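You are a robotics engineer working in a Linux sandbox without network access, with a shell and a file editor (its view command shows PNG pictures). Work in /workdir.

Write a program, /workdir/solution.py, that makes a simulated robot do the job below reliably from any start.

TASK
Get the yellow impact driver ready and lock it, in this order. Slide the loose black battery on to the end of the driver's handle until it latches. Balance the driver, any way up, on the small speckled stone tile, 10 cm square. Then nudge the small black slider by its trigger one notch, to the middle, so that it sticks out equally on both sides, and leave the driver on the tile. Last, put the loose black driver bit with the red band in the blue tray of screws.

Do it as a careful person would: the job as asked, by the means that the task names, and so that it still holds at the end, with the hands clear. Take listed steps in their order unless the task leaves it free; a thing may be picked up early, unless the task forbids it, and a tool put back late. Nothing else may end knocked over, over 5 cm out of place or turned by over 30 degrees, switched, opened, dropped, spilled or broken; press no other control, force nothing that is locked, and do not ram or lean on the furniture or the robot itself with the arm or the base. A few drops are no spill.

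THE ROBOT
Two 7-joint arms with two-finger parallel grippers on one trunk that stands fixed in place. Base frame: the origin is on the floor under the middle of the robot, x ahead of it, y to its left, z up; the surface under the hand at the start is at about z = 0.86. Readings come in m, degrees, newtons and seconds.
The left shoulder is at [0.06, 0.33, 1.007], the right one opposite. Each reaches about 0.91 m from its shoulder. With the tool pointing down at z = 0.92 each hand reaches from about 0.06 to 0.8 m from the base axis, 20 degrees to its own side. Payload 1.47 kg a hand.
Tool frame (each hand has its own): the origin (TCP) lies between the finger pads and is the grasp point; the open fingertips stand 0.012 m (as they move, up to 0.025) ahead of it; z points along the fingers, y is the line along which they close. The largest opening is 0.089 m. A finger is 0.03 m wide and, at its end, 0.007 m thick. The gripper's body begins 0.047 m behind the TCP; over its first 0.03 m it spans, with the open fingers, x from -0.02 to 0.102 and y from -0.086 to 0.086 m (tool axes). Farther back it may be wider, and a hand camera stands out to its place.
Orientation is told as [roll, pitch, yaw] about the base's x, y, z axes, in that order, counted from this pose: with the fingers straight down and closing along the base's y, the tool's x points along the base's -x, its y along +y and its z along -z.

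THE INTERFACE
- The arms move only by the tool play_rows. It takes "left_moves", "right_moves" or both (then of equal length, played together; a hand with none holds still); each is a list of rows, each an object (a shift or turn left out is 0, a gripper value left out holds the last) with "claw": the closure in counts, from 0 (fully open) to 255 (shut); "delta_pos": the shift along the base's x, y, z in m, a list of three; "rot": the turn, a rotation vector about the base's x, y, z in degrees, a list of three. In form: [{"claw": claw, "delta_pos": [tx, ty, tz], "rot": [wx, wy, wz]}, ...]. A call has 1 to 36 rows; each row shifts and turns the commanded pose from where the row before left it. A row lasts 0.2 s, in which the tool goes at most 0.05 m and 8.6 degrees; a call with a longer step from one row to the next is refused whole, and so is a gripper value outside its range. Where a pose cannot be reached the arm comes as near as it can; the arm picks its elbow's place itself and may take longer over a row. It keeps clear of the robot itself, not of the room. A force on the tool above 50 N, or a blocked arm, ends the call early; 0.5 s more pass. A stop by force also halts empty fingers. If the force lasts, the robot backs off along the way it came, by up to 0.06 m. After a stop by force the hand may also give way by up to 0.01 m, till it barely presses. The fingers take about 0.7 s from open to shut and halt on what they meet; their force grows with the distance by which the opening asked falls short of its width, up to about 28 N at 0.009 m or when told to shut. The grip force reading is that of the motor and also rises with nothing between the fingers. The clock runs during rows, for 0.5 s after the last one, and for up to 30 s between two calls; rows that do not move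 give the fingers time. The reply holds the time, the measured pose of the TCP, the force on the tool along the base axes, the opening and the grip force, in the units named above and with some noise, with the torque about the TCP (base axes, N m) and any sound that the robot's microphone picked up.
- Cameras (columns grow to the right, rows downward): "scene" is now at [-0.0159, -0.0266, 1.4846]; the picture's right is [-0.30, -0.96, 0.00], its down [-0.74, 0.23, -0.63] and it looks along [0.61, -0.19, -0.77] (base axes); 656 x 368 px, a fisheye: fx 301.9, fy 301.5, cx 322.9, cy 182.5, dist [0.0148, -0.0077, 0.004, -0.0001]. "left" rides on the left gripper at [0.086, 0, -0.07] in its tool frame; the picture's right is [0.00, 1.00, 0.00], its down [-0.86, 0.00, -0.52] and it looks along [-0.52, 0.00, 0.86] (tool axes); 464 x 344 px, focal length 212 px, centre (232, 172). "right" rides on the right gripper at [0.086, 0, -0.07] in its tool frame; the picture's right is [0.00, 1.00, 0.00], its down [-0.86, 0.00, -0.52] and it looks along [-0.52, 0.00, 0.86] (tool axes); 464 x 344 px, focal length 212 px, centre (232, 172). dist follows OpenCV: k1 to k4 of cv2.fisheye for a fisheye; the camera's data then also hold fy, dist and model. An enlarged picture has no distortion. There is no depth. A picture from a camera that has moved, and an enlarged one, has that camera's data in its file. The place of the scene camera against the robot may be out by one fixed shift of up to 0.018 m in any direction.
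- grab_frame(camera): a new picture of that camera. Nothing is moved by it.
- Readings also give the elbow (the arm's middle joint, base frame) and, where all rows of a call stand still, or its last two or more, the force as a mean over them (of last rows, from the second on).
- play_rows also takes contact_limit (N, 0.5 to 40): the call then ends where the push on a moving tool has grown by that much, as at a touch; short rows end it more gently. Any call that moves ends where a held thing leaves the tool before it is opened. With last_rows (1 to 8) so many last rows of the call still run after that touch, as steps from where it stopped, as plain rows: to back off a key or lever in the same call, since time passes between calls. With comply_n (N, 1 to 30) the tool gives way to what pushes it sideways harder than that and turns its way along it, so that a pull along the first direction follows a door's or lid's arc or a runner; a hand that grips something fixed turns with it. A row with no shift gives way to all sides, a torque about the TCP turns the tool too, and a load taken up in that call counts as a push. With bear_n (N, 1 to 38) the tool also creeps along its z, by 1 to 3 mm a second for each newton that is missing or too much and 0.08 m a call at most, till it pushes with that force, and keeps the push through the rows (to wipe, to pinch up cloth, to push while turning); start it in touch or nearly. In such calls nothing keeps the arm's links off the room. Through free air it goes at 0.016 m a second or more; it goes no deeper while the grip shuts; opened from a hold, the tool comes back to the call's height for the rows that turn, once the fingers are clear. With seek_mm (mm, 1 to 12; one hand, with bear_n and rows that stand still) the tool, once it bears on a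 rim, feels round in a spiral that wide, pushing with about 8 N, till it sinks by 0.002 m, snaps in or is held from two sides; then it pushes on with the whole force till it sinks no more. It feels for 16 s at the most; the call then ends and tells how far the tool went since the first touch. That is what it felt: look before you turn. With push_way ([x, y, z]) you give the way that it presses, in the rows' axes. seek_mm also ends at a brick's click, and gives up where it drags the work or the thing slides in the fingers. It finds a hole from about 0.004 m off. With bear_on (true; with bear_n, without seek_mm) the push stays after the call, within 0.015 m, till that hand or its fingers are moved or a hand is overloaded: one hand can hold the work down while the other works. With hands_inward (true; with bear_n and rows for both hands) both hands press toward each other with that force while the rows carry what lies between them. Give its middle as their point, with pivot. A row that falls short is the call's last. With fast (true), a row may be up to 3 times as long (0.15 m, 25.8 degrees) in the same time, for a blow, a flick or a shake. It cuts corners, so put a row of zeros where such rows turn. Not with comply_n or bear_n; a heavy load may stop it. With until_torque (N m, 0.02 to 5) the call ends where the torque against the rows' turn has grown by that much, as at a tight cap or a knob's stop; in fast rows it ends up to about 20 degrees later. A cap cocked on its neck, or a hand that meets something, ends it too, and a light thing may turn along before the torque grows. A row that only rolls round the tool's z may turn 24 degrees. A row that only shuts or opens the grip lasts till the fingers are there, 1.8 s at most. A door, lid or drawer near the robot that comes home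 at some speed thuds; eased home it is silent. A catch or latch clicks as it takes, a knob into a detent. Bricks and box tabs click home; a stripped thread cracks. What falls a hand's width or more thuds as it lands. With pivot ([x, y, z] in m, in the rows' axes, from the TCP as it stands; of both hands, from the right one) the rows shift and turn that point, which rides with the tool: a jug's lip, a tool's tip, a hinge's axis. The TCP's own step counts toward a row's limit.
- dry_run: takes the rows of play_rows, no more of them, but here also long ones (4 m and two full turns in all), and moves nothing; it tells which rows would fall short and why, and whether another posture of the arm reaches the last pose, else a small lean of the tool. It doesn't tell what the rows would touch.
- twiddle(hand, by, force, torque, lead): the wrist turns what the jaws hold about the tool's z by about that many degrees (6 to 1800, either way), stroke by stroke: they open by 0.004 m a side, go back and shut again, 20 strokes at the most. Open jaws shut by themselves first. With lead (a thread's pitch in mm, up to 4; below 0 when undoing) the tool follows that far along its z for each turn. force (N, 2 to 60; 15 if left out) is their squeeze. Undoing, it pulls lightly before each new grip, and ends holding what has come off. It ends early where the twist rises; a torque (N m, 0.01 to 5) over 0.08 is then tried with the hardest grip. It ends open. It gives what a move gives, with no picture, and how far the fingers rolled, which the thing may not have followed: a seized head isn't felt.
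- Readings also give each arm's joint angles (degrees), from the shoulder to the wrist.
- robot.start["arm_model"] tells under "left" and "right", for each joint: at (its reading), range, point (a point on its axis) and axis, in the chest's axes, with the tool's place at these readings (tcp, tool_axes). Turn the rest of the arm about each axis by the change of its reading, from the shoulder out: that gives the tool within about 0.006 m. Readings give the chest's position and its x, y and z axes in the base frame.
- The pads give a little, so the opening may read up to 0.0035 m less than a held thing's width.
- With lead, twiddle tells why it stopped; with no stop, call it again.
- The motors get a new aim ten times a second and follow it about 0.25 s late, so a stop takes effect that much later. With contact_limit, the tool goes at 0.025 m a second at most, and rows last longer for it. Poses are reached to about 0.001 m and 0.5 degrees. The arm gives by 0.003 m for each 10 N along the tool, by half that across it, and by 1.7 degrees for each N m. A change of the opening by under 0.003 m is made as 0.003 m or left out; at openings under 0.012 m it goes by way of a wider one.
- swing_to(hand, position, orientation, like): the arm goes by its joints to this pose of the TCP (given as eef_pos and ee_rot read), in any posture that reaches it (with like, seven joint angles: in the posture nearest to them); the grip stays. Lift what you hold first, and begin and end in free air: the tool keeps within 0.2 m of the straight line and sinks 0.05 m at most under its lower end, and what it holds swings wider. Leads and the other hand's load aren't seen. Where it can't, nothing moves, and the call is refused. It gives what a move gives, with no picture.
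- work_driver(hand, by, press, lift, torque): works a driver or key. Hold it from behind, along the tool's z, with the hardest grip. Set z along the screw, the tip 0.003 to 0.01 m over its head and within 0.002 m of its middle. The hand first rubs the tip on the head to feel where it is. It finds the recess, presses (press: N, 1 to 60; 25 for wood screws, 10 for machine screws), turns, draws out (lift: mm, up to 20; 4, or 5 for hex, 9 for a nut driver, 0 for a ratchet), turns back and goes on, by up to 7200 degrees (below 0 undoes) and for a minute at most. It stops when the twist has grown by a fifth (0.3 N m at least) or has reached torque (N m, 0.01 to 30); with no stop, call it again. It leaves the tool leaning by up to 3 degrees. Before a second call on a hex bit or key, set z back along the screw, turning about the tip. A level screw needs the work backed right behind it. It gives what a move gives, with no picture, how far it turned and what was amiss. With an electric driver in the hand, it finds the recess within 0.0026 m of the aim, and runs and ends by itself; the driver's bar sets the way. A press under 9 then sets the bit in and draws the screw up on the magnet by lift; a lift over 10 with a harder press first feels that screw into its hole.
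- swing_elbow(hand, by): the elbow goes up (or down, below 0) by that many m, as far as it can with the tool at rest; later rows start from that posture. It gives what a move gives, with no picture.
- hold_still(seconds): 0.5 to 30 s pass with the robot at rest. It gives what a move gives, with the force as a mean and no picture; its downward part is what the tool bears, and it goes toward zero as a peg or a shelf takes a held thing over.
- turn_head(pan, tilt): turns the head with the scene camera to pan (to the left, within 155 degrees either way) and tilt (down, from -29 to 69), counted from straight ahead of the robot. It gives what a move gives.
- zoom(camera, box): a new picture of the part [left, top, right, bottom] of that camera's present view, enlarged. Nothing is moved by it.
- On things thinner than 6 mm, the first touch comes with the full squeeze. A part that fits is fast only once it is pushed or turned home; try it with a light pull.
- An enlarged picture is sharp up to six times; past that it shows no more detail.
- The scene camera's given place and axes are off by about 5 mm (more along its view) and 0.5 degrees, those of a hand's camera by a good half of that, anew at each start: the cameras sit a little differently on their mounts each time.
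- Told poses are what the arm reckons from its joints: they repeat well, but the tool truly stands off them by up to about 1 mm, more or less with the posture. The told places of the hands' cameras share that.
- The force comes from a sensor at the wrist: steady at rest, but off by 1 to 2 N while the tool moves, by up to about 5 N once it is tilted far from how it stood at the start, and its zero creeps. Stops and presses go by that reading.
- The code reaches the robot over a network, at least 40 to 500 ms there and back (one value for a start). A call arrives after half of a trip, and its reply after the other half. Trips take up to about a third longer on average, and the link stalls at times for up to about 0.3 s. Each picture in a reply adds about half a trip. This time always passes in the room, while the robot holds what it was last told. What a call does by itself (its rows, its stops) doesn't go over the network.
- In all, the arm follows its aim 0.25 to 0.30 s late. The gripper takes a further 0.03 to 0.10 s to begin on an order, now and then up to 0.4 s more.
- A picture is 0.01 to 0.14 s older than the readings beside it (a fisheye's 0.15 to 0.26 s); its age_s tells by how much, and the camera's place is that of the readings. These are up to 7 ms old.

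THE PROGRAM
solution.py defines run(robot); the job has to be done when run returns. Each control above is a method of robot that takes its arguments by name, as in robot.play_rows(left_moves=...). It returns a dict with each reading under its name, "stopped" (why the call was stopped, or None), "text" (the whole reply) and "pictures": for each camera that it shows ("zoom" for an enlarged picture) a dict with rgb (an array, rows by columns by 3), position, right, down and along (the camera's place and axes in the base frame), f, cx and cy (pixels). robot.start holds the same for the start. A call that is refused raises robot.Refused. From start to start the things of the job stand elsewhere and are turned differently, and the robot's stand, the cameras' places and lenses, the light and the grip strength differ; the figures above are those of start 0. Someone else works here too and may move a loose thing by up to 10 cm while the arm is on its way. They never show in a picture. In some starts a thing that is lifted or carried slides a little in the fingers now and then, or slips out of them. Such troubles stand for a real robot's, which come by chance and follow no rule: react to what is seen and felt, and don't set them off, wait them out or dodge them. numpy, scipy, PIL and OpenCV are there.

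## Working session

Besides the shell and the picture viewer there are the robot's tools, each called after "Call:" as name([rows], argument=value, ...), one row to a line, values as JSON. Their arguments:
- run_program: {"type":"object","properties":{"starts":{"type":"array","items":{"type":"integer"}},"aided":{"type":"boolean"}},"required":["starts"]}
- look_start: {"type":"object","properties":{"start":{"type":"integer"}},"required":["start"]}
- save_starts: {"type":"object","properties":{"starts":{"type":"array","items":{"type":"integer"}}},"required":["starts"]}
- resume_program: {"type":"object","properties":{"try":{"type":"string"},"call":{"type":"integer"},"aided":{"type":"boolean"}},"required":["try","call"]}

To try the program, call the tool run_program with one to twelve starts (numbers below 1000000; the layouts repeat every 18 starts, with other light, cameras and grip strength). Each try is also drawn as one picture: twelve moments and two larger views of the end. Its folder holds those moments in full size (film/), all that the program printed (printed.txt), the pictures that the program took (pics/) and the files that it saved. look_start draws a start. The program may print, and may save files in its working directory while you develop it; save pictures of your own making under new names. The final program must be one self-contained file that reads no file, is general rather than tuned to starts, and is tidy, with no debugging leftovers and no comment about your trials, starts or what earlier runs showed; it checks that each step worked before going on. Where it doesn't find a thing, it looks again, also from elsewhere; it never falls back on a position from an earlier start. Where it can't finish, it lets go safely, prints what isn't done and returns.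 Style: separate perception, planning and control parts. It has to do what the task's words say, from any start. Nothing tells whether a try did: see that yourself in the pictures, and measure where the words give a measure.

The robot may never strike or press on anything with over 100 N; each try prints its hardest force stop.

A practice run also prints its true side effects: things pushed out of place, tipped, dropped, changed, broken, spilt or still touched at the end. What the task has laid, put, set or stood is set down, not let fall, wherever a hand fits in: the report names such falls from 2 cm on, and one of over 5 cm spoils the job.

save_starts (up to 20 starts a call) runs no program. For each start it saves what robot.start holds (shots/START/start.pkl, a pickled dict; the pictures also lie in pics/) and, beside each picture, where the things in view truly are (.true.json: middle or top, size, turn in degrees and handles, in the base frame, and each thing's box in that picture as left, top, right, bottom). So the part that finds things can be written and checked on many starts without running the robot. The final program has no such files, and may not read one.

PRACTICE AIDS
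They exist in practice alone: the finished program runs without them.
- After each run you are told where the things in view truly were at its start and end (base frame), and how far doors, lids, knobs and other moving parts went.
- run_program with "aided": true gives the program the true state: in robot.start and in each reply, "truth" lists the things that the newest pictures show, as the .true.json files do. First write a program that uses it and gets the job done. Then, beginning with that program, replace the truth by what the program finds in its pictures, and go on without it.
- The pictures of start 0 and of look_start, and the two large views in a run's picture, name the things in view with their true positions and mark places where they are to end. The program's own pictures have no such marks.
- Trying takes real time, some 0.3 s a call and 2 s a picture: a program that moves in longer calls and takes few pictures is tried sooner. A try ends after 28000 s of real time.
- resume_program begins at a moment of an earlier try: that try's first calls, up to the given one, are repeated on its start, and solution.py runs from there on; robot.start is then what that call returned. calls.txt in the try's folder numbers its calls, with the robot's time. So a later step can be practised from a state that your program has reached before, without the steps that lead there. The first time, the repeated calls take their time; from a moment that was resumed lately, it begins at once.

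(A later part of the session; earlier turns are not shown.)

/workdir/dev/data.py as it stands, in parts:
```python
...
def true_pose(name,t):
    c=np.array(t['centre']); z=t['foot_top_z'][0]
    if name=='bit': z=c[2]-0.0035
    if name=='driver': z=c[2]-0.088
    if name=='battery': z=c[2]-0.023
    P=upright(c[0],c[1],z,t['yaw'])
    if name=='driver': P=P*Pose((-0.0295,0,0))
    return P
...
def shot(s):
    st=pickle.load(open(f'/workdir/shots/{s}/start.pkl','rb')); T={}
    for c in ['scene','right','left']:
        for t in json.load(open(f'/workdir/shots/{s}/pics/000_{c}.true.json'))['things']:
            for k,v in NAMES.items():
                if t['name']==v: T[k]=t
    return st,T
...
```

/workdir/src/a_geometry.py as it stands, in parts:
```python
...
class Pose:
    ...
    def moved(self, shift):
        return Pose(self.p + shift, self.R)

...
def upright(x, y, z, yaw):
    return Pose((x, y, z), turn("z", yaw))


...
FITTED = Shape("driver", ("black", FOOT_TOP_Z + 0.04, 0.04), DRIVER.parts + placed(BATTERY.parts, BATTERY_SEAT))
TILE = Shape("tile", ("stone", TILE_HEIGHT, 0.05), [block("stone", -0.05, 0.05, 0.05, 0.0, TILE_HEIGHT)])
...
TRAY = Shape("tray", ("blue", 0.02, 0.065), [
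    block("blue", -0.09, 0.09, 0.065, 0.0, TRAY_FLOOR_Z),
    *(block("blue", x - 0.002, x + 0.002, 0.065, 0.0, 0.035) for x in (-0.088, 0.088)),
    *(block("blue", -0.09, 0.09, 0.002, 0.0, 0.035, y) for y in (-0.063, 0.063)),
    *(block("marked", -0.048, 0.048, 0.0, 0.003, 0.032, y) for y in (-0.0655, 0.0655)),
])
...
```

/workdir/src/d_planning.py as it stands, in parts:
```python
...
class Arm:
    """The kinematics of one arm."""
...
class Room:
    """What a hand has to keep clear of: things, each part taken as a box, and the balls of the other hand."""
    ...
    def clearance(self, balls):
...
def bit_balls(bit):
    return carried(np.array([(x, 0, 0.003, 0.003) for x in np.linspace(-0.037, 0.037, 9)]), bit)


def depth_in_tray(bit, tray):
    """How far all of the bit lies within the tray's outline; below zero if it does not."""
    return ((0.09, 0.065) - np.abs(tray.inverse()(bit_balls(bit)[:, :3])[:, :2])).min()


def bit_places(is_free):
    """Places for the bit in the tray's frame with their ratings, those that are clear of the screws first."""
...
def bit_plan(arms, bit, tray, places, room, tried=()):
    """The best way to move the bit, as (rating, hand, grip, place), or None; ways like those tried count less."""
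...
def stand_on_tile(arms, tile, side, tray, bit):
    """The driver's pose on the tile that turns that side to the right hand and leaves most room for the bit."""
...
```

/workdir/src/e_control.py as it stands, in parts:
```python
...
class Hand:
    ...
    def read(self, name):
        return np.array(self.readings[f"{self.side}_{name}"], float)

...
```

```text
truly, at the end (base frame, m): yellow impact driver middle [0.444, 0.171, 0.968], turned -16.0 degrees; black countertop sample middle [0.423, 0.175, 0.87], turned 70.0 degrees; yellow impact driver direction slider middle [0.416, 0.179, 0.938], slid to 0.0001 (shut -0.004, open 0.004); driver bit middle [0.588, 0.026, 0.867], turned -90.0 degrees; screw tray middle [0.57, 0.05, 0.877], turned -90.0 degrees; yellow impact driver battery middle [0.415, 0.179, 1.079], turned -15.0 degrees; yellow impact driver trigger middle [0.437, 0.173, 0.958], slid to -0.0 (shut 0.0, open 0.008); caulking gun trigger middle [0.375, -0.304, 0.878], turned to -0.0 degrees (shut 0.0, open 20.0); caulking gun middle [0.363, -0.362, 0.881], turned 10.0 degrees; tack cloth middle [0.318, 0.397, 0.863], its own corners [[0.39, 0.486, 0.864], [0.233, 0.469, 0.863], [0.248, 0.312, 0.863], [0.404, 0.329, 0.864]], 100% lying open; cabinet screw middle [0.541, 0.099, 0.868], turned -88.0 degrees; microfiber cloth middle [0.551, 0.33, 0.866], its own corners [[0.601, 0.431, 0.863], [0.598, 0.43, 0.869], [0.595, 0.231, 0.869], [0.599, 0.231, 0.863]], 52% lying open; cabinet screw middle [0.562, 0.097, 0.868], turned -94.0 degrees; cabinet screw middle [0.582, 0.097, 0.868], turned -96.0 degrees
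truly, parts that move: yellow impact driver direction slider slides from -4 (shut) to 4 (open) mm: 4 at the start, 0.1 to 4 on the way, 0.1 at the end; caulking gun trigger turns from 0 (shut) to 20 (open) degrees: -0 at the start, -0 to -0 on the way, -0 at the end; yellow impact driver trigger slides from 0 (shut) to 8 (open) mm: -0 at the start, -0 to -0 on the way, -0 at the end; yellow impact driver battery release catch slides from 0 (shut) to 3 (open) mm: -0 at the start, -0 to -0 on the way, -0 at the end; yellow impact driver battery gauge button slides from 0 (shut) to 3 (open) mm: -0 at the start, -0 to -0 on the way, -0 at the end
   slide_battery (0, 17) None
The battery is latched.
The driver stands on the tile.
The slider is 0.2 mm from the middle.
Setback: the left hand did not get its grip.
The bit lies in the tray.
The job is done.

start 87: the program ran to its end; ended at 334 s after 264 calls; force stops 0; side effects: none; picture: runs/035_start87/film.png
truly, at the start (base frame, m): yellow impact driver middle [0.44, -0.15, 0.948], turned 180.0 degrees; black countertop sample middle [0.326, 0.152, 0.87], turned 143.0 degrees; yellow impact driver direction slider middle [0.469, -0.146, 0.918], slid to 0.004 (shut -0.004, open 0.004); driver bit middle [0.35, 0.0, 0.864], turned 20.0 degrees; screw tray middle [0.62, 0.0, 0.877], turned -90.0 degrees; yellow impact driver trigger middle [0.448, -0.15, 0.938], slid to -0.0 (shut 0.0, open 0.008); yellow impact driver battery middle [0.365, -0.08, 0.883], turned 180.0 degrees; caulking gun trigger middle [0.425, -0.354, 0.878], turned to -0.0 degrees (shut 0.0, open 20.0); caulking gun middle [0.413, -0.413, 0.881], turned 10.0 degrees
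truly, at the end (base frame, m): yellow impact driver middle [0.346, 0.144, 0.968], turned -29.0 degrees; black countertop sample middle [0.326, 0.152, 0.87], turned 143.0 degrees; yellow impact driver direction slider middle [0.321, 0.158, 0.938], slid to 0.0001 (shut -0.004, open 0.004); driver bit middle [0.645, -0.03, 0.867], turned 90.0 degrees; screw tray middle [0.62, 0.0, 0.877], turned -90.0 degrees; yellow impact driver battery middle [0.32, 0.159, 1.079], turned -29.0 degrees; yellow impact driver trigger middle [0.339, 0.148, 0.958], slid to -0.0 (shut 0.0, open 0.008); caulking gun trigger middle [0.425, -0.354, 0.878], turned to -0.0 degrees (shut 0.0, open 20.0); tack cloth middle [0.368, 0.346, 0.863], its own corners [[0.44, 0.435, 0.864], [0.284, 0.418, 0.863], [0.298, 0.262, 0.863], [0.454, 0.279, 0.864]], 100% lying open; caulking gun middle [0.413, -0.413, 0.881], turned 10.0 degrees
truly, parts that move: yellow impact driver direction slider slides from -4 (shut) to 4 (open) mm: 4 at the start, 0.1 to 4 on the way, 0.1 at the end; yellow impact driver trigger slides from 0 (shut) to 8 (open) mm: -0 at the start, -0 to -0 on the way, -0 at the end; caulking gun trigger turns from 0 (shut) to 20 (open) degrees: -0 at the start, -0 to -0 on the way, -0 at the end; yellow impact driver battery gauge button slides from 0 (shut) to 3 (open) mm: -0 at the start, -0 to -0 on the way, -0 at the end; yellow impact driver battery release catch slides from 0 (shut) to 3 (open) mm: -0 at the start, -0 to -0 on the way, -0 at the end
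   slide_battery (0, 17) None
The battery is latched.
The driver stands on the tile.
The slider is 0.2 mm from the middle.
The bit lies in the tray.
The job is done.

start 88: the program ran to its end; ended at 315 s after 249 calls; force stops 0; side effects: none; picture: runs/035_start88/film.png
truly, at the start (base frame, m): yellow impact driver middle [0.39, -0.15, 0.948], turned 180.0 degrees; black countertop sample middle [0.396, 0.127, 0.87], turned -95.0 degrees; yellow impact driver direction slider middle [0.419, -0.146, 0.918], slid to 0.004 (shut -0.004, open 0.004); driver bit middle [0.314, 0.08, 0.864], turned 96.0 degrees; screw tray middle [0.581, -0.019, 0.877], turned -91.0 degrees; yellow impact driver trigger middle [0.398, -0.15, 0.938], slid to -0.0 (shut 0.0, open 0.008); yellow impact driver battery gauge button middle [0.256, -0.062, 0.892], slid to -0.0 (shut 0.0, open 0.003); yellow impact driver battery middle [0.315, -0.08, 0.883], turned 180.0 degrees; cabinet screw middle [0.553, 0.03, 0.868], turned -89.0 degrees; cabinet screw middle [0.573, 0.028, 0.868], turned -95.0 degrees; cabinet screw middle [0.553, -0.04, 0.868], turned -87.0 degrees; cabinet screw middle [0.594, 0.028, 0.868], turned -97.0 degrees; cabinet screw middle [0.571, -0.039, 0.868], turned -89.0 degrees; microfiber cloth middle [0.551, 0.28, 0.866], its own corners [[0.601, 0.381, 0.863], [0.598, 0.38, 0.869], [0.595, 0.181, 0.869], [0.599, 0.181, 0.863]], 52% lying open; tack cloth middle [0.318, 0.346, 0.863], its own corners [[0.39, 0.436, 0.864], [0.234, 0.419, 0.863], [0.248, 0.262, 0.863], [0.404, 0.279, 0.864]], 100% lying open; caulking gun trigger middle [0.375, -0.354, 0.878], turned to -0.0 degrees (shut 0.0, open 20.0)
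truly, at the end (base frame, m): yellow impact driver middle [0.413, 0.118, 0.968], turned -30.0 degrees; black countertop sample middle [0.396, 0.127, 0.87], turned -95.0 degrees; yellow impact driver direction slider middle [0.388, 0.133, 0.938], slid to 0.0 (shut -0.004, open 0.004); driver bit middle [0.599, -0.043, 0.867], turned -91.0 degrees; screw tray middle [0.581, -0.019, 0.877], turned -91.0 degrees; yellow impact driver battery middle [0.387, 0.134, 1.079], turned -30.0 degrees; yellow impact driver trigger middle [0.407, 0.122, 0.958], slid to -0.0 (shut 0.0, open 0.008); caulking gun trigger middle [0.375, -0.354, 0.878], turned to -0.0 degrees (shut 0.0, open 20.0); tack cloth middle [0.318, 0.346, 0.863], its own corners [[0.39, 0.436, 0.864], [0.234, 0.419, 0.863], [0.248, 0.262, 0.863], [0.404, 0.279, 0.864]], 100% lying open; caulking gun middle [0.363, -0.413, 0.881], turned 10.0 degrees; microfiber cloth middle [0.551, 0.28, 0.866], its own corners [[0.601, 0.381, 0.863], [0.598, 0.38, 0.869], [0.595, 0.181, 0.869], [0.599, 0.181, 0.863]], 52% lying open
truly, parts that move: yellow impact driver direction slider slides from -4 (shut) to 4 (open) mm: 4 at the start, 0 to 4 on the way, 0 at the end; yellow impact driver trigger slides from 0 (shut) to 8 (open) mm: -0 at the start, -0 to -0 on the way, -0 at the end; yellow impact driver battery gauge button slides from 0 (shut) to 3 (open) mm: -0 at the start, -0 to -0 on the way, -0 at the end; caulking gun trigger turns from 0 (shut) to 20 (open) degrees: -0 at the start, -0 to -0 on the way, -0 at the end; yellow impact driver battery release catch slides from 0 (shut) to 3 (open) mm: -0 at the start, -0 to -0 on the way, -0 at the end
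   slide_battery (0, 17) None
The battery is latched.
The driver stands on the tile.
The slider is 0.0 mm from the middle.
The bit lies in the tray.
The job is done.

start 89: the program ran to its end; ended at 319 s after 229 calls; force stops 0; side effects: none; picture: runs/035_start89/film.png
truly, at the start (base frame, m): yellow impact driver middle [0.39, -0.1, 0.948], turned 180.0 degrees; black countertop sample middle [0.36, 0.094, 0.87], turned -12.0 degrees; yellow impact driver direction slider middle [0.419, -0.096, 0.918], slid to 0.004 (shut -0.004, open 0.004); driver bit middle [0.315, 0.269, 0.864], turned -133.0 degrees; screw tray middle [0.57, 0.05, 0.877], turned -90.0 degrees; yellow impact driver trigger middle [0.398, -0.1, 0.938], slid to -0.0 (shut 0.0, open 0.008); yellow impact driver battery gauge button middle [0.256, -0.012, 0.892], slid to -0.0 (shut 0.0, open 0.003); yellow impact driver battery middle [0.315, -0.03, 0.883], turned 180.0 degrees; cabinet screw middle [0.541, 0.099, 0.868], turned -88.0 degrees; cabinet screw middle [0.562, 0.097, 0.868], turned -94.0 degrees; tack cloth middle [0.318, 0.396, 0.863], its own corners [[0.39, 0.486, 0.864], [0.234, 0.469, 0.863], [0.248, 0.312, 0.863], [0.404, 0.329, 0.864]], 100% lying open; cabinet screw middle [0.582, 0.097, 0.868], turned -96.0 degrees; cabinet screw middle [0.542, 0.029, 0.868], turned -85.0 degrees; microfiber cloth middle [0.551, 0.33, 0.866], its own corners [[0.601, 0.431, 0.863], [0.598, 0.43, 0.869], [0.595, 0.231, 0.869], [0.599, 0.231, 0.863]], 52% lying open; caulking gun trigger middle [0.375, -0.304, 0.878], turned to -0.0 degrees (shut 0.0, open 20.0); cabinet screw middle [0.56, 0.029, 0.868], turned -88.0 degrees
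truly, at the end (base frame, m): yellow impact driver middle [0.381, 0.09, 0.968], turned -14.0 degrees; black countertop sample middle [0.36, 0.094, 0.87], turned -12.0 degrees; yellow impact driver direction slider middle [0.353, 0.097, 0.938], slid to -0.0001 (shut -0.004, open 0.004); driver bit middle [0.592, 0.078, 0.867], turned -90.0 degrees; screw tray middle [0.57, 0.05, 0.877], turned -90.0 degrees; yellow impact driver battery middle [0.352, 0.097, 1.079], turned -15.0 degrees; yellow impact driver trigger middle [0.374, 0.092, 0.958], slid to -0.0 (shut 0.0, open 0.008); caulking gun trigger middle [0.375, -0.304, 0.878], turned to -0.0 degrees (shut 0.0, open 20.0); caulking gun middle [0.363, -0.363, 0.881], turned 10.0 degrees; tack cloth middle [0.318, 0.396, 0.863], its own corners [[0.39, 0.486, 0.864], [0.234, 0.469, 0.863], [0.248, 0.312, 0.863], [0.404, 0.329, 0.864]], 100% lying open; cabinet screw middle [0.541, 0.098, 0.868], turned -88.0 degrees; microfiber cloth middle [0.551, 0.33, 0.866], its own corners [[0.601, 0.431, 0.863], [0.598, 0.43, 0.869], [0.595, 0.231, 0.869], [0.599, 0.231, 0.863]], 52% lying open; cabinet screw middle [0.562, 0.097, 0.868], turned -94.0 degrees; cabinet screw middle [0.582, 0.097, 0.868], turned -96.0 degrees
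truly, parts that move: yellow impact driver direction slider slides from -4 (shut) to 4 (open) mm: 4 at the start, -0.1 to 4 on the way, -0.1 at the end; yellow impact driver trigger slides from 0 (shut) to 8 (open) mm: -0 at the start, -0 to -0 on the way, -0 at the end; yellow impact driver battery gauge button slides from 0 (shut) to 3 (open) mm: -0 at the start, -0 to -0 on the way, -0 at the end; caulking gun trigger turns from 0 (shut) to 20 (open) degrees: -0 at the start, -0 to -0 on the way, -0 at the end; yellow impact driver battery release catch slides from 0 (shut) to 3 (open) mm: -0 at the start, -0 to -0 on the way, -0 at the end
   slide_battery (0, 17) None
The battery is latched.
The driver stands on the tile.
The slider is 0.1 mm from the middle.
The bit lies in the tray.
The job is done.

start 55: the program ran to its end; ended at 287 s after 230 calls; force stops 0; side effects: none; picture: runs/035_start55/film.png
truly, at the start (base frame, m): yellow impact driver middle [0.39, -0.1, 0.948], turned 180.0 degrees; black countertop sample middle [0.377, 0.169, 0.87], turned -3.0 degrees; yellow impact driver direction slider middle [0.419, -0.096, 0.918], slid to 0.004 (shut -0.004, open 0.004); driver bit middle [0.242, 0.109, 0.864], turned -124.0 degrees; screw tray middle [0.564, 0.068, 0.877], turned -84.0 degrees; yellow impact driver trigger middle [0.398, -0.1, 0.938], slid to -0.0 (shut 0.0, open 0.008); caulking gun trigger middle [0.375, -0.304, 0.878], turned to -0.0 degrees (shut 0.0, open 20.0); yellow impact driver battery middle [0.315, -0.03, 0.883], turned -180.0 degrees; caulking gun middle [0.363, -0.362, 0.881], turned 10.0 degrees
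truly, at the end (base frame, m): yellow impact driver middle [0.398, 0.16, 0.968], turned -30.0 degrees; black countertop sample middle [0.377, 0.169, 0.87], turned -3.0 degrees; yellow impact driver direction slider middle [0.373, 0.174, 0.938], slid to 0.0001 (shut -0.004, open 0.004); driver bit middle [0.588, 0.04, 0.867], turned 97.0 degrees; screw tray middle [0.564, 0.068, 0.877], turned -84.0 degrees; yellow impact driver battery middle [0.372, 0.175, 1.079], turned -30.0 degrees; yellow impact driver trigger middle [0.391, 0.164, 0.958], slid to -0.0 (shut 0.0, open 0.008); caulking gun trigger middle [0.375, -0.304, 0.878], turned to -0.0 degrees (shut 0.0, open 20.0); caulking gun middle [0.363, -0.362, 0.881], turned 10.0 degrees; tack cloth middle [0.318, 0.397, 0.863], its own corners [[0.39, 0.486, 0.864], [0.233, 0.469, 0.863], [0.248, 0.312, 0.863], [0.404, 0.329, 0.864]], 100% lying open; cabinet screw middle [0.53, 0.113, 0.868], turned -81.0 degrees; cabinet screw middle [0.55, 0.114, 0.868], turned -88.0 degrees; microfiber cloth middle [0.551, 0.33, 0.866], its own corners [[0.601, 0.431, 0.863], [0.598, 0.43, 0.869], [0.595, 0.231, 0.869], [0.599, 0.231, 0.863]], 52% lying open; cabinet screw middle [0.571, 0.116, 0.868], turned -90.0 degrees; cabinet screw middle [0.539, 0.044, 0.868], turned -79.0 degrees
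truly, parts that move: yellow impact driver direction slider slides from -4 (shut) to 4 (open) mm: 4 at the start, 0.1 to 4 on the way, 0.1 at the end; yellow impact driver trigger slides from 0 (shut) to 8 (open) mm: -0 at the start, -0 to -0 on the way, -0 at the end; caulking gun trigger turns from 0 (shut) to 20 (open) degrees: -0 at the start, -0 to -0 on the way, -0 at the end; yellow impact driver battery gauge button slides from 0 (shut) to 3 (open) mm: -0 at the start, -0 to -0 on the way, -0 at the end; yellow impact driver battery release catch slides from 0 (shut) to 3 (open) mm: -0 at the start, -0 to -0 on the way, -0 at the end
   slide_battery (0, 17) None
The battery is latched.
The driver stands on the tile.
The slider is 0.1 mm from the middle.
The bit lies in the tray.
The job is done.

start 57: the program ran to its end; ended at 265 s after 234 calls; force stops 0; side effects: none; picture: runs/035_start57/film.png
truly, at the start (base frame, m): yellow impact driver middle [0.39, -0.15, 0.948], turned 180.0 degrees; black countertop sample middle [0.31, 0.079, 0.87], turned 4.0 degrees; yellow impact driver direction slider middle [0.419, -0.146, 0.918], slid to 0.004 (shut -0.004, open 0.004); driver bit middle [0.514, 0.146, 0.864], turned 19.0 degrees; screw tray middle [0.57, 0.0, 0.877], turned -90.0 degrees; yellow impact driver trigger middle [0.398, -0.15, 0.938], slid to -0.0 (shut 0.0, open 0.008); yellow impact driver battery middle [0.315, -0.08, 0.883], turned 180.0 degrees; yellow impact driver battery gauge button middle [0.256, -0.062, 0.892], slid to -0.0 (shut 0.0, open 0.003); cabinet screw middle [0.541, 0.049, 0.868], turned -88.0 degrees; cabinet screw middle [0.562, 0.047, 0.868], turned -94.0 degrees; yellow impact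 driver battery release catch middle [0.256, -0.08, 0.873], slid to -0.0 (shut 0.0, open 0.003); caulking gun trigger middle [0.375, -0.354, 0.878], turned to -0.0 degrees (shut 0.0, open 20.0); cabinet screw middle [0.542, -0.021, 0.868], turned -85.0 degrees; cabinet screw middle [0.582, 0.047, 0.868], turned -96.0 degrees; cabinet screw middle [0.56, -0.021, 0.868], turned -88.0 degrees; microfiber cloth middle [0.551, 0.28, 0.866], its own corners [[0.601, 0.381, 0.863], [0.598, 0.38, 0.869], [0.595, 0.181, 0.869], [0.599, 0.181, 0.863]], 52% lying open
truly, at the end (base frame, m): yellow impact driver middle [0.331, 0.07, 0.968], turned -31.0 degrees; black countertop sample middle [0.31, 0.079, 0.87], turned 4.0 degrees; yellow impact driver direction slider middle [0.306, 0.085, 0.938], slid to -0.0004 (shut -0.004, open 0.004); driver bit middle [0.603, 0.014, 0.867], turned -90.0 degrees; screw tray middle [0.57, 0.0, 0.877], turned -90.0 degrees; yellow impact driver battery middle [0.305, 0.085, 1.079], turned -30.0 degrees; yellow impact driver trigger middle [0.325, 0.074, 0.958], slid to -0.0 (shut 0.0, open 0.008); caulking gun trigger middle [0.375, -0.354, 0.878], turned to -0.0 degrees (shut 0.0, open 20.0); tack cloth middle [0.318, 0.346, 0.863], its own corners [[0.39, 0.436, 0.864], [0.234, 0.419, 0.863], [0.248, 0.262, 0.863], [0.404, 0.279, 0.864]], 100% lying open; caulking gun middle [0.363, -0.413, 0.881], turned 10.0 degrees; microfiber cloth middle [0.551, 0.28, 0.866], its own corners [[0.601, 0.381, 0.863], [0.598, 0.38, 0.869], [0.595, 0.181, 0.869], [0.599, 0.181, 0.863]], 52% lying open; cabinet screw middle [0.541, 0.048, 0.868], turned -88.0 degrees
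truly, parts that move: yellow impact driver direction slider slides from -4 (shut) to 4 (open) mm: 4 at the start, -0.4 to 4 on the way, -0.4 at the end; yellow impact driver trigger slides from 0 (shut) to 8 (open) mm: -0 at the start, -0 to -0 on the way, -0 at the end; yellow impact driver battery gauge button slides from 0 (shut) to 3 (open) mm: -0 at the start, -0 to -0 on the way, -0 at the end; yellow impact driver battery release catch slides from 0 (shut) to 3 (open) mm: -0 at the start, -0 to -0 on the way, -0 at the end; caulking gun trigger turns from 0 (shut) to 20 (open) degrees: -0 at the start, -0 to -0 on the way, -0 at the end
   slide_battery (0, 17) None
The battery is latched.
The driver stands on the tile.
The slider is 0.3 mm from the middle.
The bit lies in the tray.
The job is done.

start 58: the program ran to its end; ended at 382 s after 245 calls; force stops 0; side effects: none; picture: runs/035_start58/film.png
truly, at the start (base frame, m): yellow impact driver middle [0.39, -0.1, 0.948], turned 180.0 degrees; black countertop sample middle [0.348, 0.163, 0.87], turned -106.0 degrees; yellow impact driver direction slider middle [0.419, -0.096, 0.918], slid to 0.004 (shut -0.004, open 0.004); driver bit middle [0.316, 0.066, 0.864], turned -165.0 degrees; screw tray middle [0.53, 0.043, 0.877], turned 95.0 degrees; yellow impact driver trigger middle [0.398, -0.1, 0.938], slid to -0.0 (shut 0.0, open 0.008); yellow impact driver battery middle [0.315, -0.03, 0.883], turned -180.0 degrees; cabinet screw middle [0.538, 0.064, 0.868], turned 97.0 degrees; cabinet screw middle [0.522, -0.005, 0.868], turned 89.0 degrees; cabinet screw middle [0.556, 0.066, 0.868], turned 100.0 degrees; cabinet screw middle [0.542, -0.003, 0.868], turned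 91.0 degrees; cabinet screw middle [0.577, 0.067, 0.868], turned 91.0 degrees; cabinet screw middle [0.563, -0.003, 0.868], turned 97.0 degrees; cabinet screw middle [0.583, -0.001, 0.868], turned 96.0 degrees; caulking gun trigger middle [0.375, -0.304, 0.878], turned to -0.0 degrees (shut 0.0, open 20.0); microfiber cloth middle [0.551, 0.33, 0.866], its own corners [[0.601, 0.431, 0.863], [0.598, 0.43, 0.869], [0.595, 0.231, 0.869], [0.599, 0.231, 0.863]], 52% lying open
truly, at the end (base frame, m): yellow impact driver middle [0.373, 0.157, 0.968], turned -15.0 degrees; black countertop sample middle [0.348, 0.163, 0.87], turned -106.0 degrees; yellow impact driver direction slider middle [0.345, 0.164, 0.938], slid to 0.0004 (shut -0.004, open 0.004); driver bit middle [0.517, 0.07, 0.867], turned 95.0 degrees; screw tray middle [0.53, 0.043, 0.877], turned 95.0 degrees; yellow impact driver battery middle [0.344, 0.164, 1.079], turned -15.0 degrees; yellow impact driver trigger middle [0.365, 0.159, 0.958], slid to -0.0 (shut 0.0, open 0.008); caulking gun trigger middle [0.375, -0.304, 0.878], turned to -0.0 degrees (shut 0.0, open 20.0); caulking gun middle [0.363, -0.362, 0.881], turned 10.0 degrees; tack cloth middle [0.318, 0.397, 0.863], its own corners [[0.39, 0.486, 0.864], [0.233, 0.469, 0.863], [0.248, 0.312, 0.863], [0.404, 0.329, 0.864]], 100% lying open; cabinet screw middle [0.538, 0.064, 0.868], turned 97.0 degrees; microfiber cloth middle [0.551, 0.33, 0.866], its own corners [[0.601, 0.431, 0.863], [0.598, 0.43, 0.869], [0.595, 0.231, 0.869], [0.599, 0.231, 0.863]], 52% lying open; cabinet screw middle [0.556, 0.066, 0.868], turned 100.0 degrees
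truly, parts that move: yellow impact driver direction slider slides from -4 (shut) to 4 (open) mm: 4 at the start, 0.4 to 4 on the way, 0.4 at the end; yellow impact driver trigger slides from 0 (shut) to 8 (open) mm: -0 at the start, -0 to -0 on the way, -0 at the end; caulking gun trigger turns from 0 (shut) to 20 (open) degrees: -0 at the start, -0 to -0 on the way, -0 at the end; yellow impact driver battery gauge button slides from 0 (shut) to 3 (open) mm: -0 at the start, -0 to -0 on the way, -0 at the end; yellow impact driver battery release catch slides from 0 (shut) to 3 (open) mm: -0 at the start, -0 to -0 on the way, -0 at the end
   slide_battery (0, 17) None
The battery is latched.
The driver stands on the tile.
The slider is 0.2 mm from the middle.
The bit lies in the tray.
The job is done.

start 59: the program ran to its end; ended at 327 s after 258 calls; force stops 0; side effects: none; picture: runs/035_start59/film.png
truly, at the start (base frame, m): yellow impact driver middle [0.39, -0.1, 0.948], turned 180.0 degrees; black countertop sample middle [0.398, 0.199, 0.87], turned 49.0 degrees; yellow impact driver direction slider middle [0.419, -0.096, 0.918], slid to 0.004 (shut -0.004, open 0.004); driver bit middle [0.26, 0.085, 0.864], turned 129.0 degrees; screw tray middle [0.57, 0.05, 0.877], turned -90.0 degrees; yellow impact driver trigger middle [0.398, -0.1, 0.938], slid to -0.0 (shut 0.0, open 0.008); caulking gun trigger middle [0.375, -0.304, 0.878], turned to -0.0 degrees (shut 0.0, open 20.0); yellow impact driver battery middle [0.315, -0.03, 0.883], turned 180.0 degrees; caulking gun middle [0.363, -0.363, 0.881], turned 10.0 degrees; cabinet screw middle [0.541, 0.099, 0.868], turned -88.0 degrees; yellow impact driver battery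 release catch middle [0.256, -0.03, 0.873], slid to -0.0 (shut 0.0, open 0.003); cabinet screw middle [0.562, 0.097, 0.868], turned -94.0 degrees; cabinet screw middle [0.542, 0.029, 0.868], turned -85.0 degrees; cabinet screw middle [0.56, 0.029, 0.868], turned -88.0 degrees; cabinet screw middle [0.582, 0.097, 0.868], turned -96.0 degrees; microfiber cloth middle [0.551, 0.33, 0.866], its own corners [[0.601, 0.431, 0.863], [0.598, 0.43, 0.869], [0.595, 0.231, 0.869], [0.599, 0.231, 0.863]], 52% lying open
truly, at the end (base frame, m): yellow impact driver middle [0.422, 0.192, 0.968], turned -30.0 degrees; black countertop sample middle [0.398, 0.199, 0.87], turned 49.0 degrees; yellow impact driver direction slider middle [0.397, 0.207, 0.938], slid to -0.0 (shut -0.004, open 0.004); driver bit middle [0.589, 0.022, 0.867], turned 91.0 degrees; screw tray middle [0.57, 0.05, 0.877], turned -90.0 degrees; yellow impact driver battery middle [0.396, 0.207, 1.079], turned -30.0 degrees; yellow impact driver trigger middle [0.415, 0.196, 0.958], slid to -0.0 (shut 0.0, open 0.008); caulking gun trigger middle [0.375, -0.304, 0.878], turned to -0.0 degrees (shut 0.0, open 20.0); caulking gun middle [0.363, -0.363, 0.881], turned 10.0 degrees; tack cloth middle [0.318, 0.396, 0.863], its own corners [[0.39, 0.486, 0.864], [0.234, 0.469, 0.863], [0.248, 0.312, 0.863], [0.404, 0.329, 0.864]], 100% lying open; cabinet screw middle [0.541, 0.099, 0.868], turned -88.0 degrees; microfiber cloth middle [0.551, 0.33, 0.866], its own corners [[0.601, 0.431, 0.863], [0.598, 0.43, 0.869], [0.595, 0.231, 0.869], [0.599, 0.231, 0.863]], 52% lying open; cabinet screw middle [0.562, 0.097, 0.868], turned -94.0 degrees; cabinet screw middle [0.582, 0.097, 0.868], turned -96.0 degrees
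truly, parts that move: yellow impact driver direction slider slides from -4 (shut) to 4 (open) mm: 4 at the start, 0 to 4 on the way, -0 at the end; yellow impact driver trigger slides from 0 (shut) to 8 (open) mm: -0 at the start, -0 to -0 on the way, -0 at the end; caulking gun trigger turns from 0 (shut) to 20 (open) degrees: -0 at the start, -0 to -0 on the way, -0 at the end; yellow impact driver battery release catch slides from 0 (shut) to 3 (open) mm: -0 at the start, -0 to -0 on the way, -0 at the end; yellow impact driver battery gauge button slides from 0 (shut) to 3 (open) mm: -0 at the start, -0 to -0 on the way, -0 at the end
   slide_battery (0, 17) None
The battery is latched.
The driver stands on the tile.
The slider is 0.1 mm from the middle.
Setback: the bit is not where it was.
The bit lies in the tray.
The job is done.

start 61: the program ran to its end; ended at 312 s after 238 calls; force stops 0; side effects: none; picture: runs/035_start61/film.png
truly, at the start (base frame, m): yellow impact driver middle [0.39, -0.1, 0.948], turned 180.0 degrees; black countertop sample middle [0.395, 0.24, 0.87], turned -72.0 degrees; yellow impact driver direction slider middle [0.419, -0.096, 0.918], slid to 0.004 (shut -0.004, open 0.004); driver bit middle [0.259, 0.206, 0.864], turned 134.0 degrees; screw tray middle [0.57, 0.05, 0.877], turned -90.0 degrees; yellow impact driver trigger middle [0.398, -0.1, 0.938], slid to -0.0 (shut 0.0, open 0.008); yellow impact driver battery middle [0.315, -0.03, 0.883], turned 180.0 degrees; caulking gun trigger middle [0.375, -0.304, 0.878], turned to -0.0 degrees (shut 0.0, open 20.0); yellow impact driver battery release catch middle [0.256, -0.03, 0.873], slid to -0.0 (shut 0.0, open 0.003); caulking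 gun middle [0.363, -0.363, 0.881], turned 10.0 degrees; cabinet screw middle [0.542, 0.029, 0.868], turned -85.0 degrees; cabinet screw middle [0.56, 0.029, 0.868], turned -88.0 degrees; cabinet screw middle [0.541, 0.099, 0.868], turned -88.0 degrees
truly, at the end (base frame, m): yellow impact driver middle [0.414, 0.233, 0.968], turned -29.0 degrees; black countertop sample middle [0.395, 0.24, 0.87], turned -72.0 degrees; yellow impact driver direction slider middle [0.388, 0.248, 0.938], slid to -0.0005 (shut -0.004, open 0.004); driver bit middle [0.593, 0.023, 0.867], turned -90.0 degrees; screw tray middle [0.57, 0.05, 0.877], turned -90.0 degrees; yellow impact driver battery middle [0.387, 0.248, 1.079], turned -30.0 degrees; yellow impact driver trigger middle [0.407, 0.237, 0.958], slid to -0.0 (shut 0.0, open 0.008); caulking gun trigger middle [0.375, -0.304, 0.878], turned to -0.0 degrees (shut 0.0, open 20.0); caulking gun middle [0.363, -0.363, 0.881], turned 10.0 degrees; tack cloth middle [0.318, 0.396, 0.863], its own corners [[0.39, 0.486, 0.864], [0.234, 0.469, 0.863], [0.248, 0.312, 0.863], [0.404, 0.329, 0.864]], 100% lying open; cabinet screw middle [0.541, 0.099, 0.868], turned -88.0 degrees; microfiber cloth middle [0.551, 0.33, 0.866], its own corners [[0.601, 0.431, 0.863], [0.598, 0.43, 0.869], [0.595, 0.231, 0.869], [0.599, 0.231, 0.863]], 52% lying open; cabinet screw middle [0.562, 0.097, 0.868], turned -94.0 degrees; cabinet screw middle [0.582, 0.097, 0.868], turned -96.0 degrees
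truly, parts that move: yellow impact driver direction slider slides from -4 (shut) to 4 (open) mm: 4 at the start, -0.5 to 4 on the way, -0.5 at the end; yellow impact driver trigger slides from 0 (shut) to 8 (open) mm: -0 at the start, -0 to -0 on the way, -0 at the end; caulking gun trigger turns from 0 (shut) to 20 (open) degrees: -0 at the start, -0 to -0 on the way, -0 at the end; yellow impact driver battery release catch slides from 0 (shut) to 3 (open) mm: -0 at the start, -0 to -0 on the way, -0 at the end; yellow impact driver battery gauge button slides from 0 (shut) to 3 (open) mm: -0 at the start, -0 to -0 on the way, -0 at the end
   slide_battery (0, 17) None
The battery is latched.
The driver stands on the tile.
The slider is 0.2 mm from the middle.
The bit lies in the tray.
The job is done.
```

```bash
cd /workdir; awk '/== stow_bit/{on=1} on' runs/035_start85/log.txt | grep -v "find \(driver\|tray\)" | head -75 | cut -c1-135; grep -c "== sweep_bit" runs/035_start85/log.txt
```

```text
== stow_bit
== pick_bit left
 319.2 r p p[0.2703,-0.4806,1.22] F[0.7,-0.4,0.9] M[0.07,0.12,0.01] w0.0124  
 320.9 l p p[0.3298,0.2097,1.2203] F[0.0,-0.4,0.2] M[0.04,0.0,-0.01] w0.0236  
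== approach left bit
 326.0 l p p[0.4044,0.2023,0.9603] F[0.2,-0.2,0.3] M[0.01,0.03,-0.01] w0.0236  
  see#27 look left bit   -> [0.4048,0.2042,0.86]/-54.1 [0.89]
 327.9 l p p[0.4056,0.2038,0.9285] F[0.2,-0.3,0.3] M[0.03,0.04,0.01] w0.0236  
  see#28 look left bit   -> [0.4042,0.2041,0.86]/-53.9 [0.89]
 329.9 l p p[0.4044,0.2047,0.929] F[0.3,-0.4,0.2] M[0.04,0.05,0.0] w0.0236  
 332.3 l p p[0.4039,0.2041,0.8949] F[0.3,-0.2,0.0] M[0.01,0.05,0.0] w0.0236  
 336.5 l p p[0.4039,0.2042,0.8851] F[0.2,-0.3,0.7] M[0.05,0.08,0.0] w0.0236  stopped in row 9 (left hand): TOUCH; the comm
 337.6 l p p[0.404,0.2041,0.8852] F[0.5,-0.2,0.4] M[0.02,0.06,0.0] w0.0236  
 338.9 l p p[0.4039,0.2041,0.8842] F[0.5,-0.5,0.6] M[0.06,0.07,0.0] w0.0000  
 340.4 l p p[0.4043,0.2042,0.885] F[1.1,0.0,2.5] M[0.06,0.04,-0.02] w0.0236  
!! the left hand did not get its grip
run run stow_bit pick_bit grip
== let_go
 341.9 l p p[0.403,0.2043,0.9547] F[-0.2,-0.2,0.2] M[0.01,-0.02,-0.02] w0.0239  
== survey
 345.3 r p p[0.33,-0.2511,1.2205] F[0.3,-0.8,0.3] M[0.11,0.04,-0.01] w0.0124  
 350.3 l p p[0.3299,0.2099,1.2206] F[0.3,-0.6,0.2] M[0.07,0.05,0.0] w0.0239  
  see#31 find bit -> [0.363,0.1193,0.86]/118.6 [-0.2]
== stow_bit
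== inspect_bit
 359.7 r p p[0.271,-0.478,1.2196] F[0.4,-0.8,1.1] M[0.12,0.07,-0.01] w0.0124  
 360.9 l p p[0.3298,0.2099,1.2208] F[0.4,-0.4,0.2] M[0.04,0.06,0.0] w0.0239  
== approach left bit
 365.5 l p p[0.3603,0.1249,0.9643] F[-0.5,-1.0,-1.6] M[0.05,-0.13,0.04] w0.0239  
  see#32 look left bit   -> [0.3633,0.1224,0.86]/117.3 [0.86]
 367.4 l p p[0.36,0.127,0.9337] F[-0.8,-1.2,-1.7] M[0.08,-0.16,0.06] w0.0239  
  see#33 look left bit   -> [0.3628,0.1213,0.86]/117.1 [0.9]
== sweep_bit
 369.5 l p p[0.3602,0.1268,0.9329] F[-0.7,-1.1,-1.7] M[0.05,-0.15,0.05] w0.0239  
== approach left bit
 371.1 l p p[0.3603,0.1261,0.9646] F[-0.7,-1.2,-1.3] M[0.09,-0.13,0.06] w0.0239  
  see#34 look left bit   -> [0.3632,0.1207,0.86]/117.1 [0.88]
 373.1 l p p[0.3607,0.1257,0.9332] F[-0.7,-1.5,-1.6] M[0.09,-0.15,0.05] w0.0239  
  see#35 look left bit   -> [0.3623,0.1218,0.86]/116.2 [0.83]
 374.9 l p p[0.3596,0.1269,0.933] F[-0.5,-1.1,-1.5] M[0.07,-0.13,0.04] w0.0239  
 376.5 l p p[0.3596,0.127,0.9329] F[-0.7,-1.0,-1.9] M[0.04,-0.15,0.06] w0.0000  
 377.7 l p p[0.3723,0.1325,0.9329] F[-0.7,-1.2,-1.2] M[0.1,-0.14,0.04] w0.0000  
 380.0 l p p[0.3729,0.1333,0.8991] F[-0.7,-1.3,-1.7] M[0.08,-0.17,0.06] w0.0000  
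 383.6 l p p[0.3494,0.1223,0.8995] F[-0.7,-0.8,-1.7] M[0.02,-0.14,0.04] w0.0000  
 385.5 l p p[0.3498,0.1223,0.8957] F[-0.5,-0.8,-1.4] M[0.05,-0.14,0.05] w0.0000  stopped in row 5 (left hand): TOUCH; the comm
 386.7 l p p[0.3493,0.1221,0.8971] F[0.3,-1.2,-1.4] M[0.04,-0.18,0.05] w0.0000  
 389.7 l p p[0.3763,0.1362,0.8968] F[-0.5,-1.1,-1.6] M[0.07,-0.13,0.04] w0.0000  
 391.1 l p p[0.3767,0.1365,0.9717] F[-0.7,-1.1,-1.4] M[0.08,-0.14,0.06] w0.0000  
== survey
 393.9 r p p[0.3301,-0.2491,1.2199] F[0.2,-1.0,0.9] M[0.14,0.05,-0.01] w0.0124  
 398.1 l p p[0.3302,0.2101,1.221] F[0.4,-0.9,-0.6] M[0.13,0.05,0.0] w0.0000  
  see#38 find bit -> [0.3634,0.1187,0.86]/117.9 [-0.1]
== stow_bit
== inspect_bit
 406.7 r p p[0.2695,-0.4803,1.2199] F[0.1,-0.8,0.8] M[0.14,0.03,0.0] w0.0124  
 408.2 l p p[0.3298,0.21,1.2211] F[0.5,-0.7,0.5] M[0.1,0.08,-0.01] w0.0239  
== approach left bit
 412.8 l p p[0.3619,0.123,0.9648] F[-0.5,-0.9,-1.3] M[0.06,-0.11,0.04] w0.0239  
 414.0 l p p[0.3603,0.1231,0.9641] F[-0.2,-1.3,-1.3] M[0.1,-0.07,0.04] w0.0239  
  see#39 look left bit   -> [0.3631,0.1224,0.86]/117.0 [0.87]
 415.9 l p p[0.3611,0.1282,0.9334] F[-0.5,-0.7,-1.5] M[0.02,-0.14,0.04] w0.0239  
  see#40 look left bit   -> [0.3626,0.1214,0.86]/117.1 [0.89]
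 417.7 l p p[0.3595,0.1255,0.9326] F[-0.5,-1.1,-1.7] M[0.05,-0.13,0.05] w0.0239  
== sweep_bit
 419.1 l p p[0.3594,0.1257,0.9326] F[-0.7,-1.2,-1.5] M[0.08,-0.14,0.06] w0.0239  
== approach left bit
 420.7 l p p[0.3603,0.1273,0.964] F[-0.9,-1.1,-1.8] M[0.05,-0.18,0.08] w0.0239  
  see#41 look left bit   -> [0.3629,0.122,0.86]/116.0 [0.88]
 422.5 l p p[0.3605,0.1264,0.9337] F[-0.9,-1.0,-1.3] M[0.07,-0.16,0.07] w0.0239  
  see#42 look left bit   -> [0.3626,0.1216,0.86]/116.9 [0.89]
 424.5 l p p[0.3606,0.1263,0.934] F[-0.5,-1.3,-1.5] M[0.1,-0.12,0.06] w0.0239  
 425.8 l p p[0.3602,0.1263,0.9328] F[-0.5,-1.1,-1.4] M[0.07,-0.13,0.05] w0.0000  
 427.0 l p p[0.373,0.1335,0.9326] F[-0.7,-1.1,-1.7] M[0.06,-0.16,0.05] w0.0000  
 429.5 l p p[0.3718,0.1325,0.8998] F[-0.6,-1.2,-1.3] M[0.08,-0.14,0.05] w0.0000  
 433.0 l p p[0.3487,0.1207,0.9002] F[1.0,-1.2,-2.0] M[0.06,-0.14,0.03] w0.0000  
40
```

```bash
cd /workdir && grep "find bit" runs/035_start85/log.txt | awk '{print $(NF-1)}' | awk 'NR<8||NR%6==0' | tr '\n' ' '; echo; awk '/== stow_bit/{on=1} on' runs/035_start86/log.txt | grep -v "find \(driver\|tray\)" | head -24 | cut -c1-135
```

```text
[0.4063,0.2003,0.86]/-56.1 [0.4049,0.2024,0.86]/-54.3 [0.363,0.1193,0.86]/118.6 [0.3634,0.1187,0.86]/117.9 [0.3624,0.1206,0.86]/-61.8 [0.3629,0.1198,0.86]/-62.3 [0.3636,0.119,0.86]/-62.1 [0.3631,0.1192,0.86]/-61.7 [0.363,0.1201,0.86]/-62.2 [0.363,0.1193,0.86]/117.9 [0.3629,0.1192,0.86]/-61.7 [0.3627,0.1191,0.86]/-62.1 [0.3635,0.1189,0.86]/-61.7 
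== stow_bit
== pick_bit left
 311.2 r p p[0.2695,-0.4808,1.2206] F[0.0,0.7,-0.6] M[-0.09,0.02,0.01] w0.0120  
 312.8 l p p[0.3305,0.2093,1.2203] F[0.4,-0.5,-0.4] M[0.07,0.05,0.0] w0.0235  
== approach left bit
 315.4 l p p[0.2775,0.2401,0.9627] F[0.2,-0.4,-0.1] M[0.06,0.02,0.02] w0.0235  
  see#35 look left bit   -> [0.277,0.2403,0.86]/32.1 [0.87]
 316.7 l p p[0.2771,0.2409,0.9318] F[0.1,0.1,-0.6] M[0.0,0.02,0.0] w0.0235  
  see#36 look left bit   -> [0.2767,0.2403,0.86]/31.6 [0.87]
 318.0 l p p[0.2785,0.2408,0.9325] F[0.2,-0.3,-0.1] M[0.04,0.02,0.02] w0.0235  
 320.1 l p p[0.2777,0.2416,0.8976] F[0.4,0.0,-0.2] M[-0.01,0.06,0.01] w0.0235  
 323.9 l p p[0.2778,0.2407,0.8885] F[0.2,-0.3,0.2] M[0.01,0.04,0.01] w0.0235  stopped in row 9 (left hand): TOUCH; the comm
 324.8 l p p[0.2778,0.2408,0.8886] F[0.2,-0.3,-0.1] M[0.03,0.02,0.01] w0.0235  
 326.2 l p p[0.2778,0.242,0.8877] F[0.1,0.3,0.6] M[-0.03,0.06,0.0] w0.0000  
 327.3 l p p[0.2779,0.2407,0.8883] F[0.0,0.8,2.7] M[0.0,0.03,0.01] w0.0227  
!! the left hand did not get its grip
run run stow_bit pick_bit grip
== let_go
 328.6 l p p[0.2641,0.2328,0.9557] F[0.6,-0.2,-0.5] M[0.03,0.06,0.01] w0.0227  
== survey
 331.6 r p p[0.3299,-0.2506,1.22] F[0.1,0.2,-0.9] M[-0.04,0.03,0.01] w0.0120  
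 334.1 l p p[0.3306,0.2098,1.2207] F[0.7,-0.3,-0.7] M[0.04,0.08,-0.01] w0.0227  
  see#39 find bit -> [0.27,0.1652,0.86]/-148.3 [-1.0]
== stow_bit
```

```bash
cd /workdir && cat > dev/t_moved.py <<'E'
exec(open('/workdir/dev/data.py').read())
import re,os
def layout(s):
    T={}
    for k in (s,s+18,s+36):
        if os.path.exists(f'/workdir/shots/{k}'):
            st,t=shot(k); T={**t,**T}
    return st,{k:true_pose(k,T[k]) for k in('tile','tray','bit')}
def cases(s,n):
    st,T=layout(s); arms={q:Arm(st,q) for q in('left','right')}
    drv=stand_on_tile(arms,T['tile'],-1,T['tray'],T['bit']); room=Room([(FITTED,drv),(TILE,T['tile']),(TRAY,T['tray'])])
    rng=np.random.default_rng(s); out=[]
    while len(out)<n:
        a=rng.uniform(0,2*np.pi); b=T['bit'].moved(rng.uniform(0.04,0.1)*np.array([np.cos(a),np.sin(a),0]))*upright(0,0,0,rng.uniform(-15,15))
        if b.p[0]>0.24 and room.clearance(bit_balls(b))>0.003 and depth_in_tray(b,T['tray'])<-0.01: out.append(b)
    return arms,drv,T,room,out
if __name__=='__main__':
    hard=[]
    for s in range(int(sys.argv[1]),18,2):
        arms,drv,T,room,B=cases(s,24); places=bit_places(lambda p:np.ones(len(p))); t=time.time(); k=0
        for b in B:
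            if bit_plan(arms,b,T['tray'],places[:12],room) is None: k+=1; hard.append((s,*[(P.p,P.R) for P in(drv,T['tile'],T['tray'],b)]))
        print(s,round(drv.yaw),k,round(time.time()-t),flush=True)
    pickle.dump(hard,open(f'/workdir/dev/hard{sys.argv[1]}.pkl','wb'))
E
ls shots | tr '\n' ' '; (python dev/t_moved.py 0 & python dev/t_moved.py 1; wait) | tr '\n' ';'; cat dev/exp_wall.py
```

```text
0 1 10 11 12 13 14 15 16 17 2 3 4 5 6 7 8 9 1 -30 0 7;3 -30 1 1;5 -30 0 3;7 -30 1 1;0 -30 3 15;9 -30 0 2;2 -15 1 1;11 -30 0 1;13 -30 0 1;4 -15 0 2;6 -30 0 0;15 -30 0 3;8 -30 1 5;10 -15 1 6;17 -30 0 10;12 -30 0 3;14 -30 1 4;16 -30 0 7;
def run(robot):
    J=Job(robot); J.survey('bit'); k=int(abs(robot.start['left_eef_pos'][0])*1e4)%3
    tray=J.at['tray']; sgn=-np.sign(tray.R[0,1])
    places=bit_places(lambda p:np.ones(len(p))); _,side,grip,place=bit_plan(J.arms,J.at['bit'],tray,places,Room(J.things('bit')))
    h=J.hands[side]; J.pick_bit(h,grip)
    h.travel((place*grip).at_height(h.pose.p[2]),J.room(h,'tray')); J.find_again(h,TRAY,J.things('bit','tray')); tray=J.at['tray']
    out=sgn*tray.R[:,1]; along=tray.R[:,0]*np.sign(tray.R[1,0])
    spot=Pose(tray.p+0.087*out+0.045*along,place.R)
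    h.move((spot*grip).at_height(h.pose.p[2])); h.lower_to_touch(0.06); h.shift(0.001*UP); h.release(0.016); h.move(h.pose.raised(0.04))
    h.set_opening(0); h.move(h.pose.moved(0.018*out)); h.lower_to_touch(0.06); h.shift(0.0015*UP)
    gap=(0.000,0.004,0.008)[k]; print('gap',gap)
    h.shift(-(0.018-0.0105+0.022-0.0033-gap)*out,step=0.003); h.shift(0.005*out); h.move(h.pose.raised(0.06))
    J.bit_tries=[]; J.survey()
    J.open_steps=lambda:[] if J.stowed else [(J.stow_bit,'bit')]
    J.run()
```

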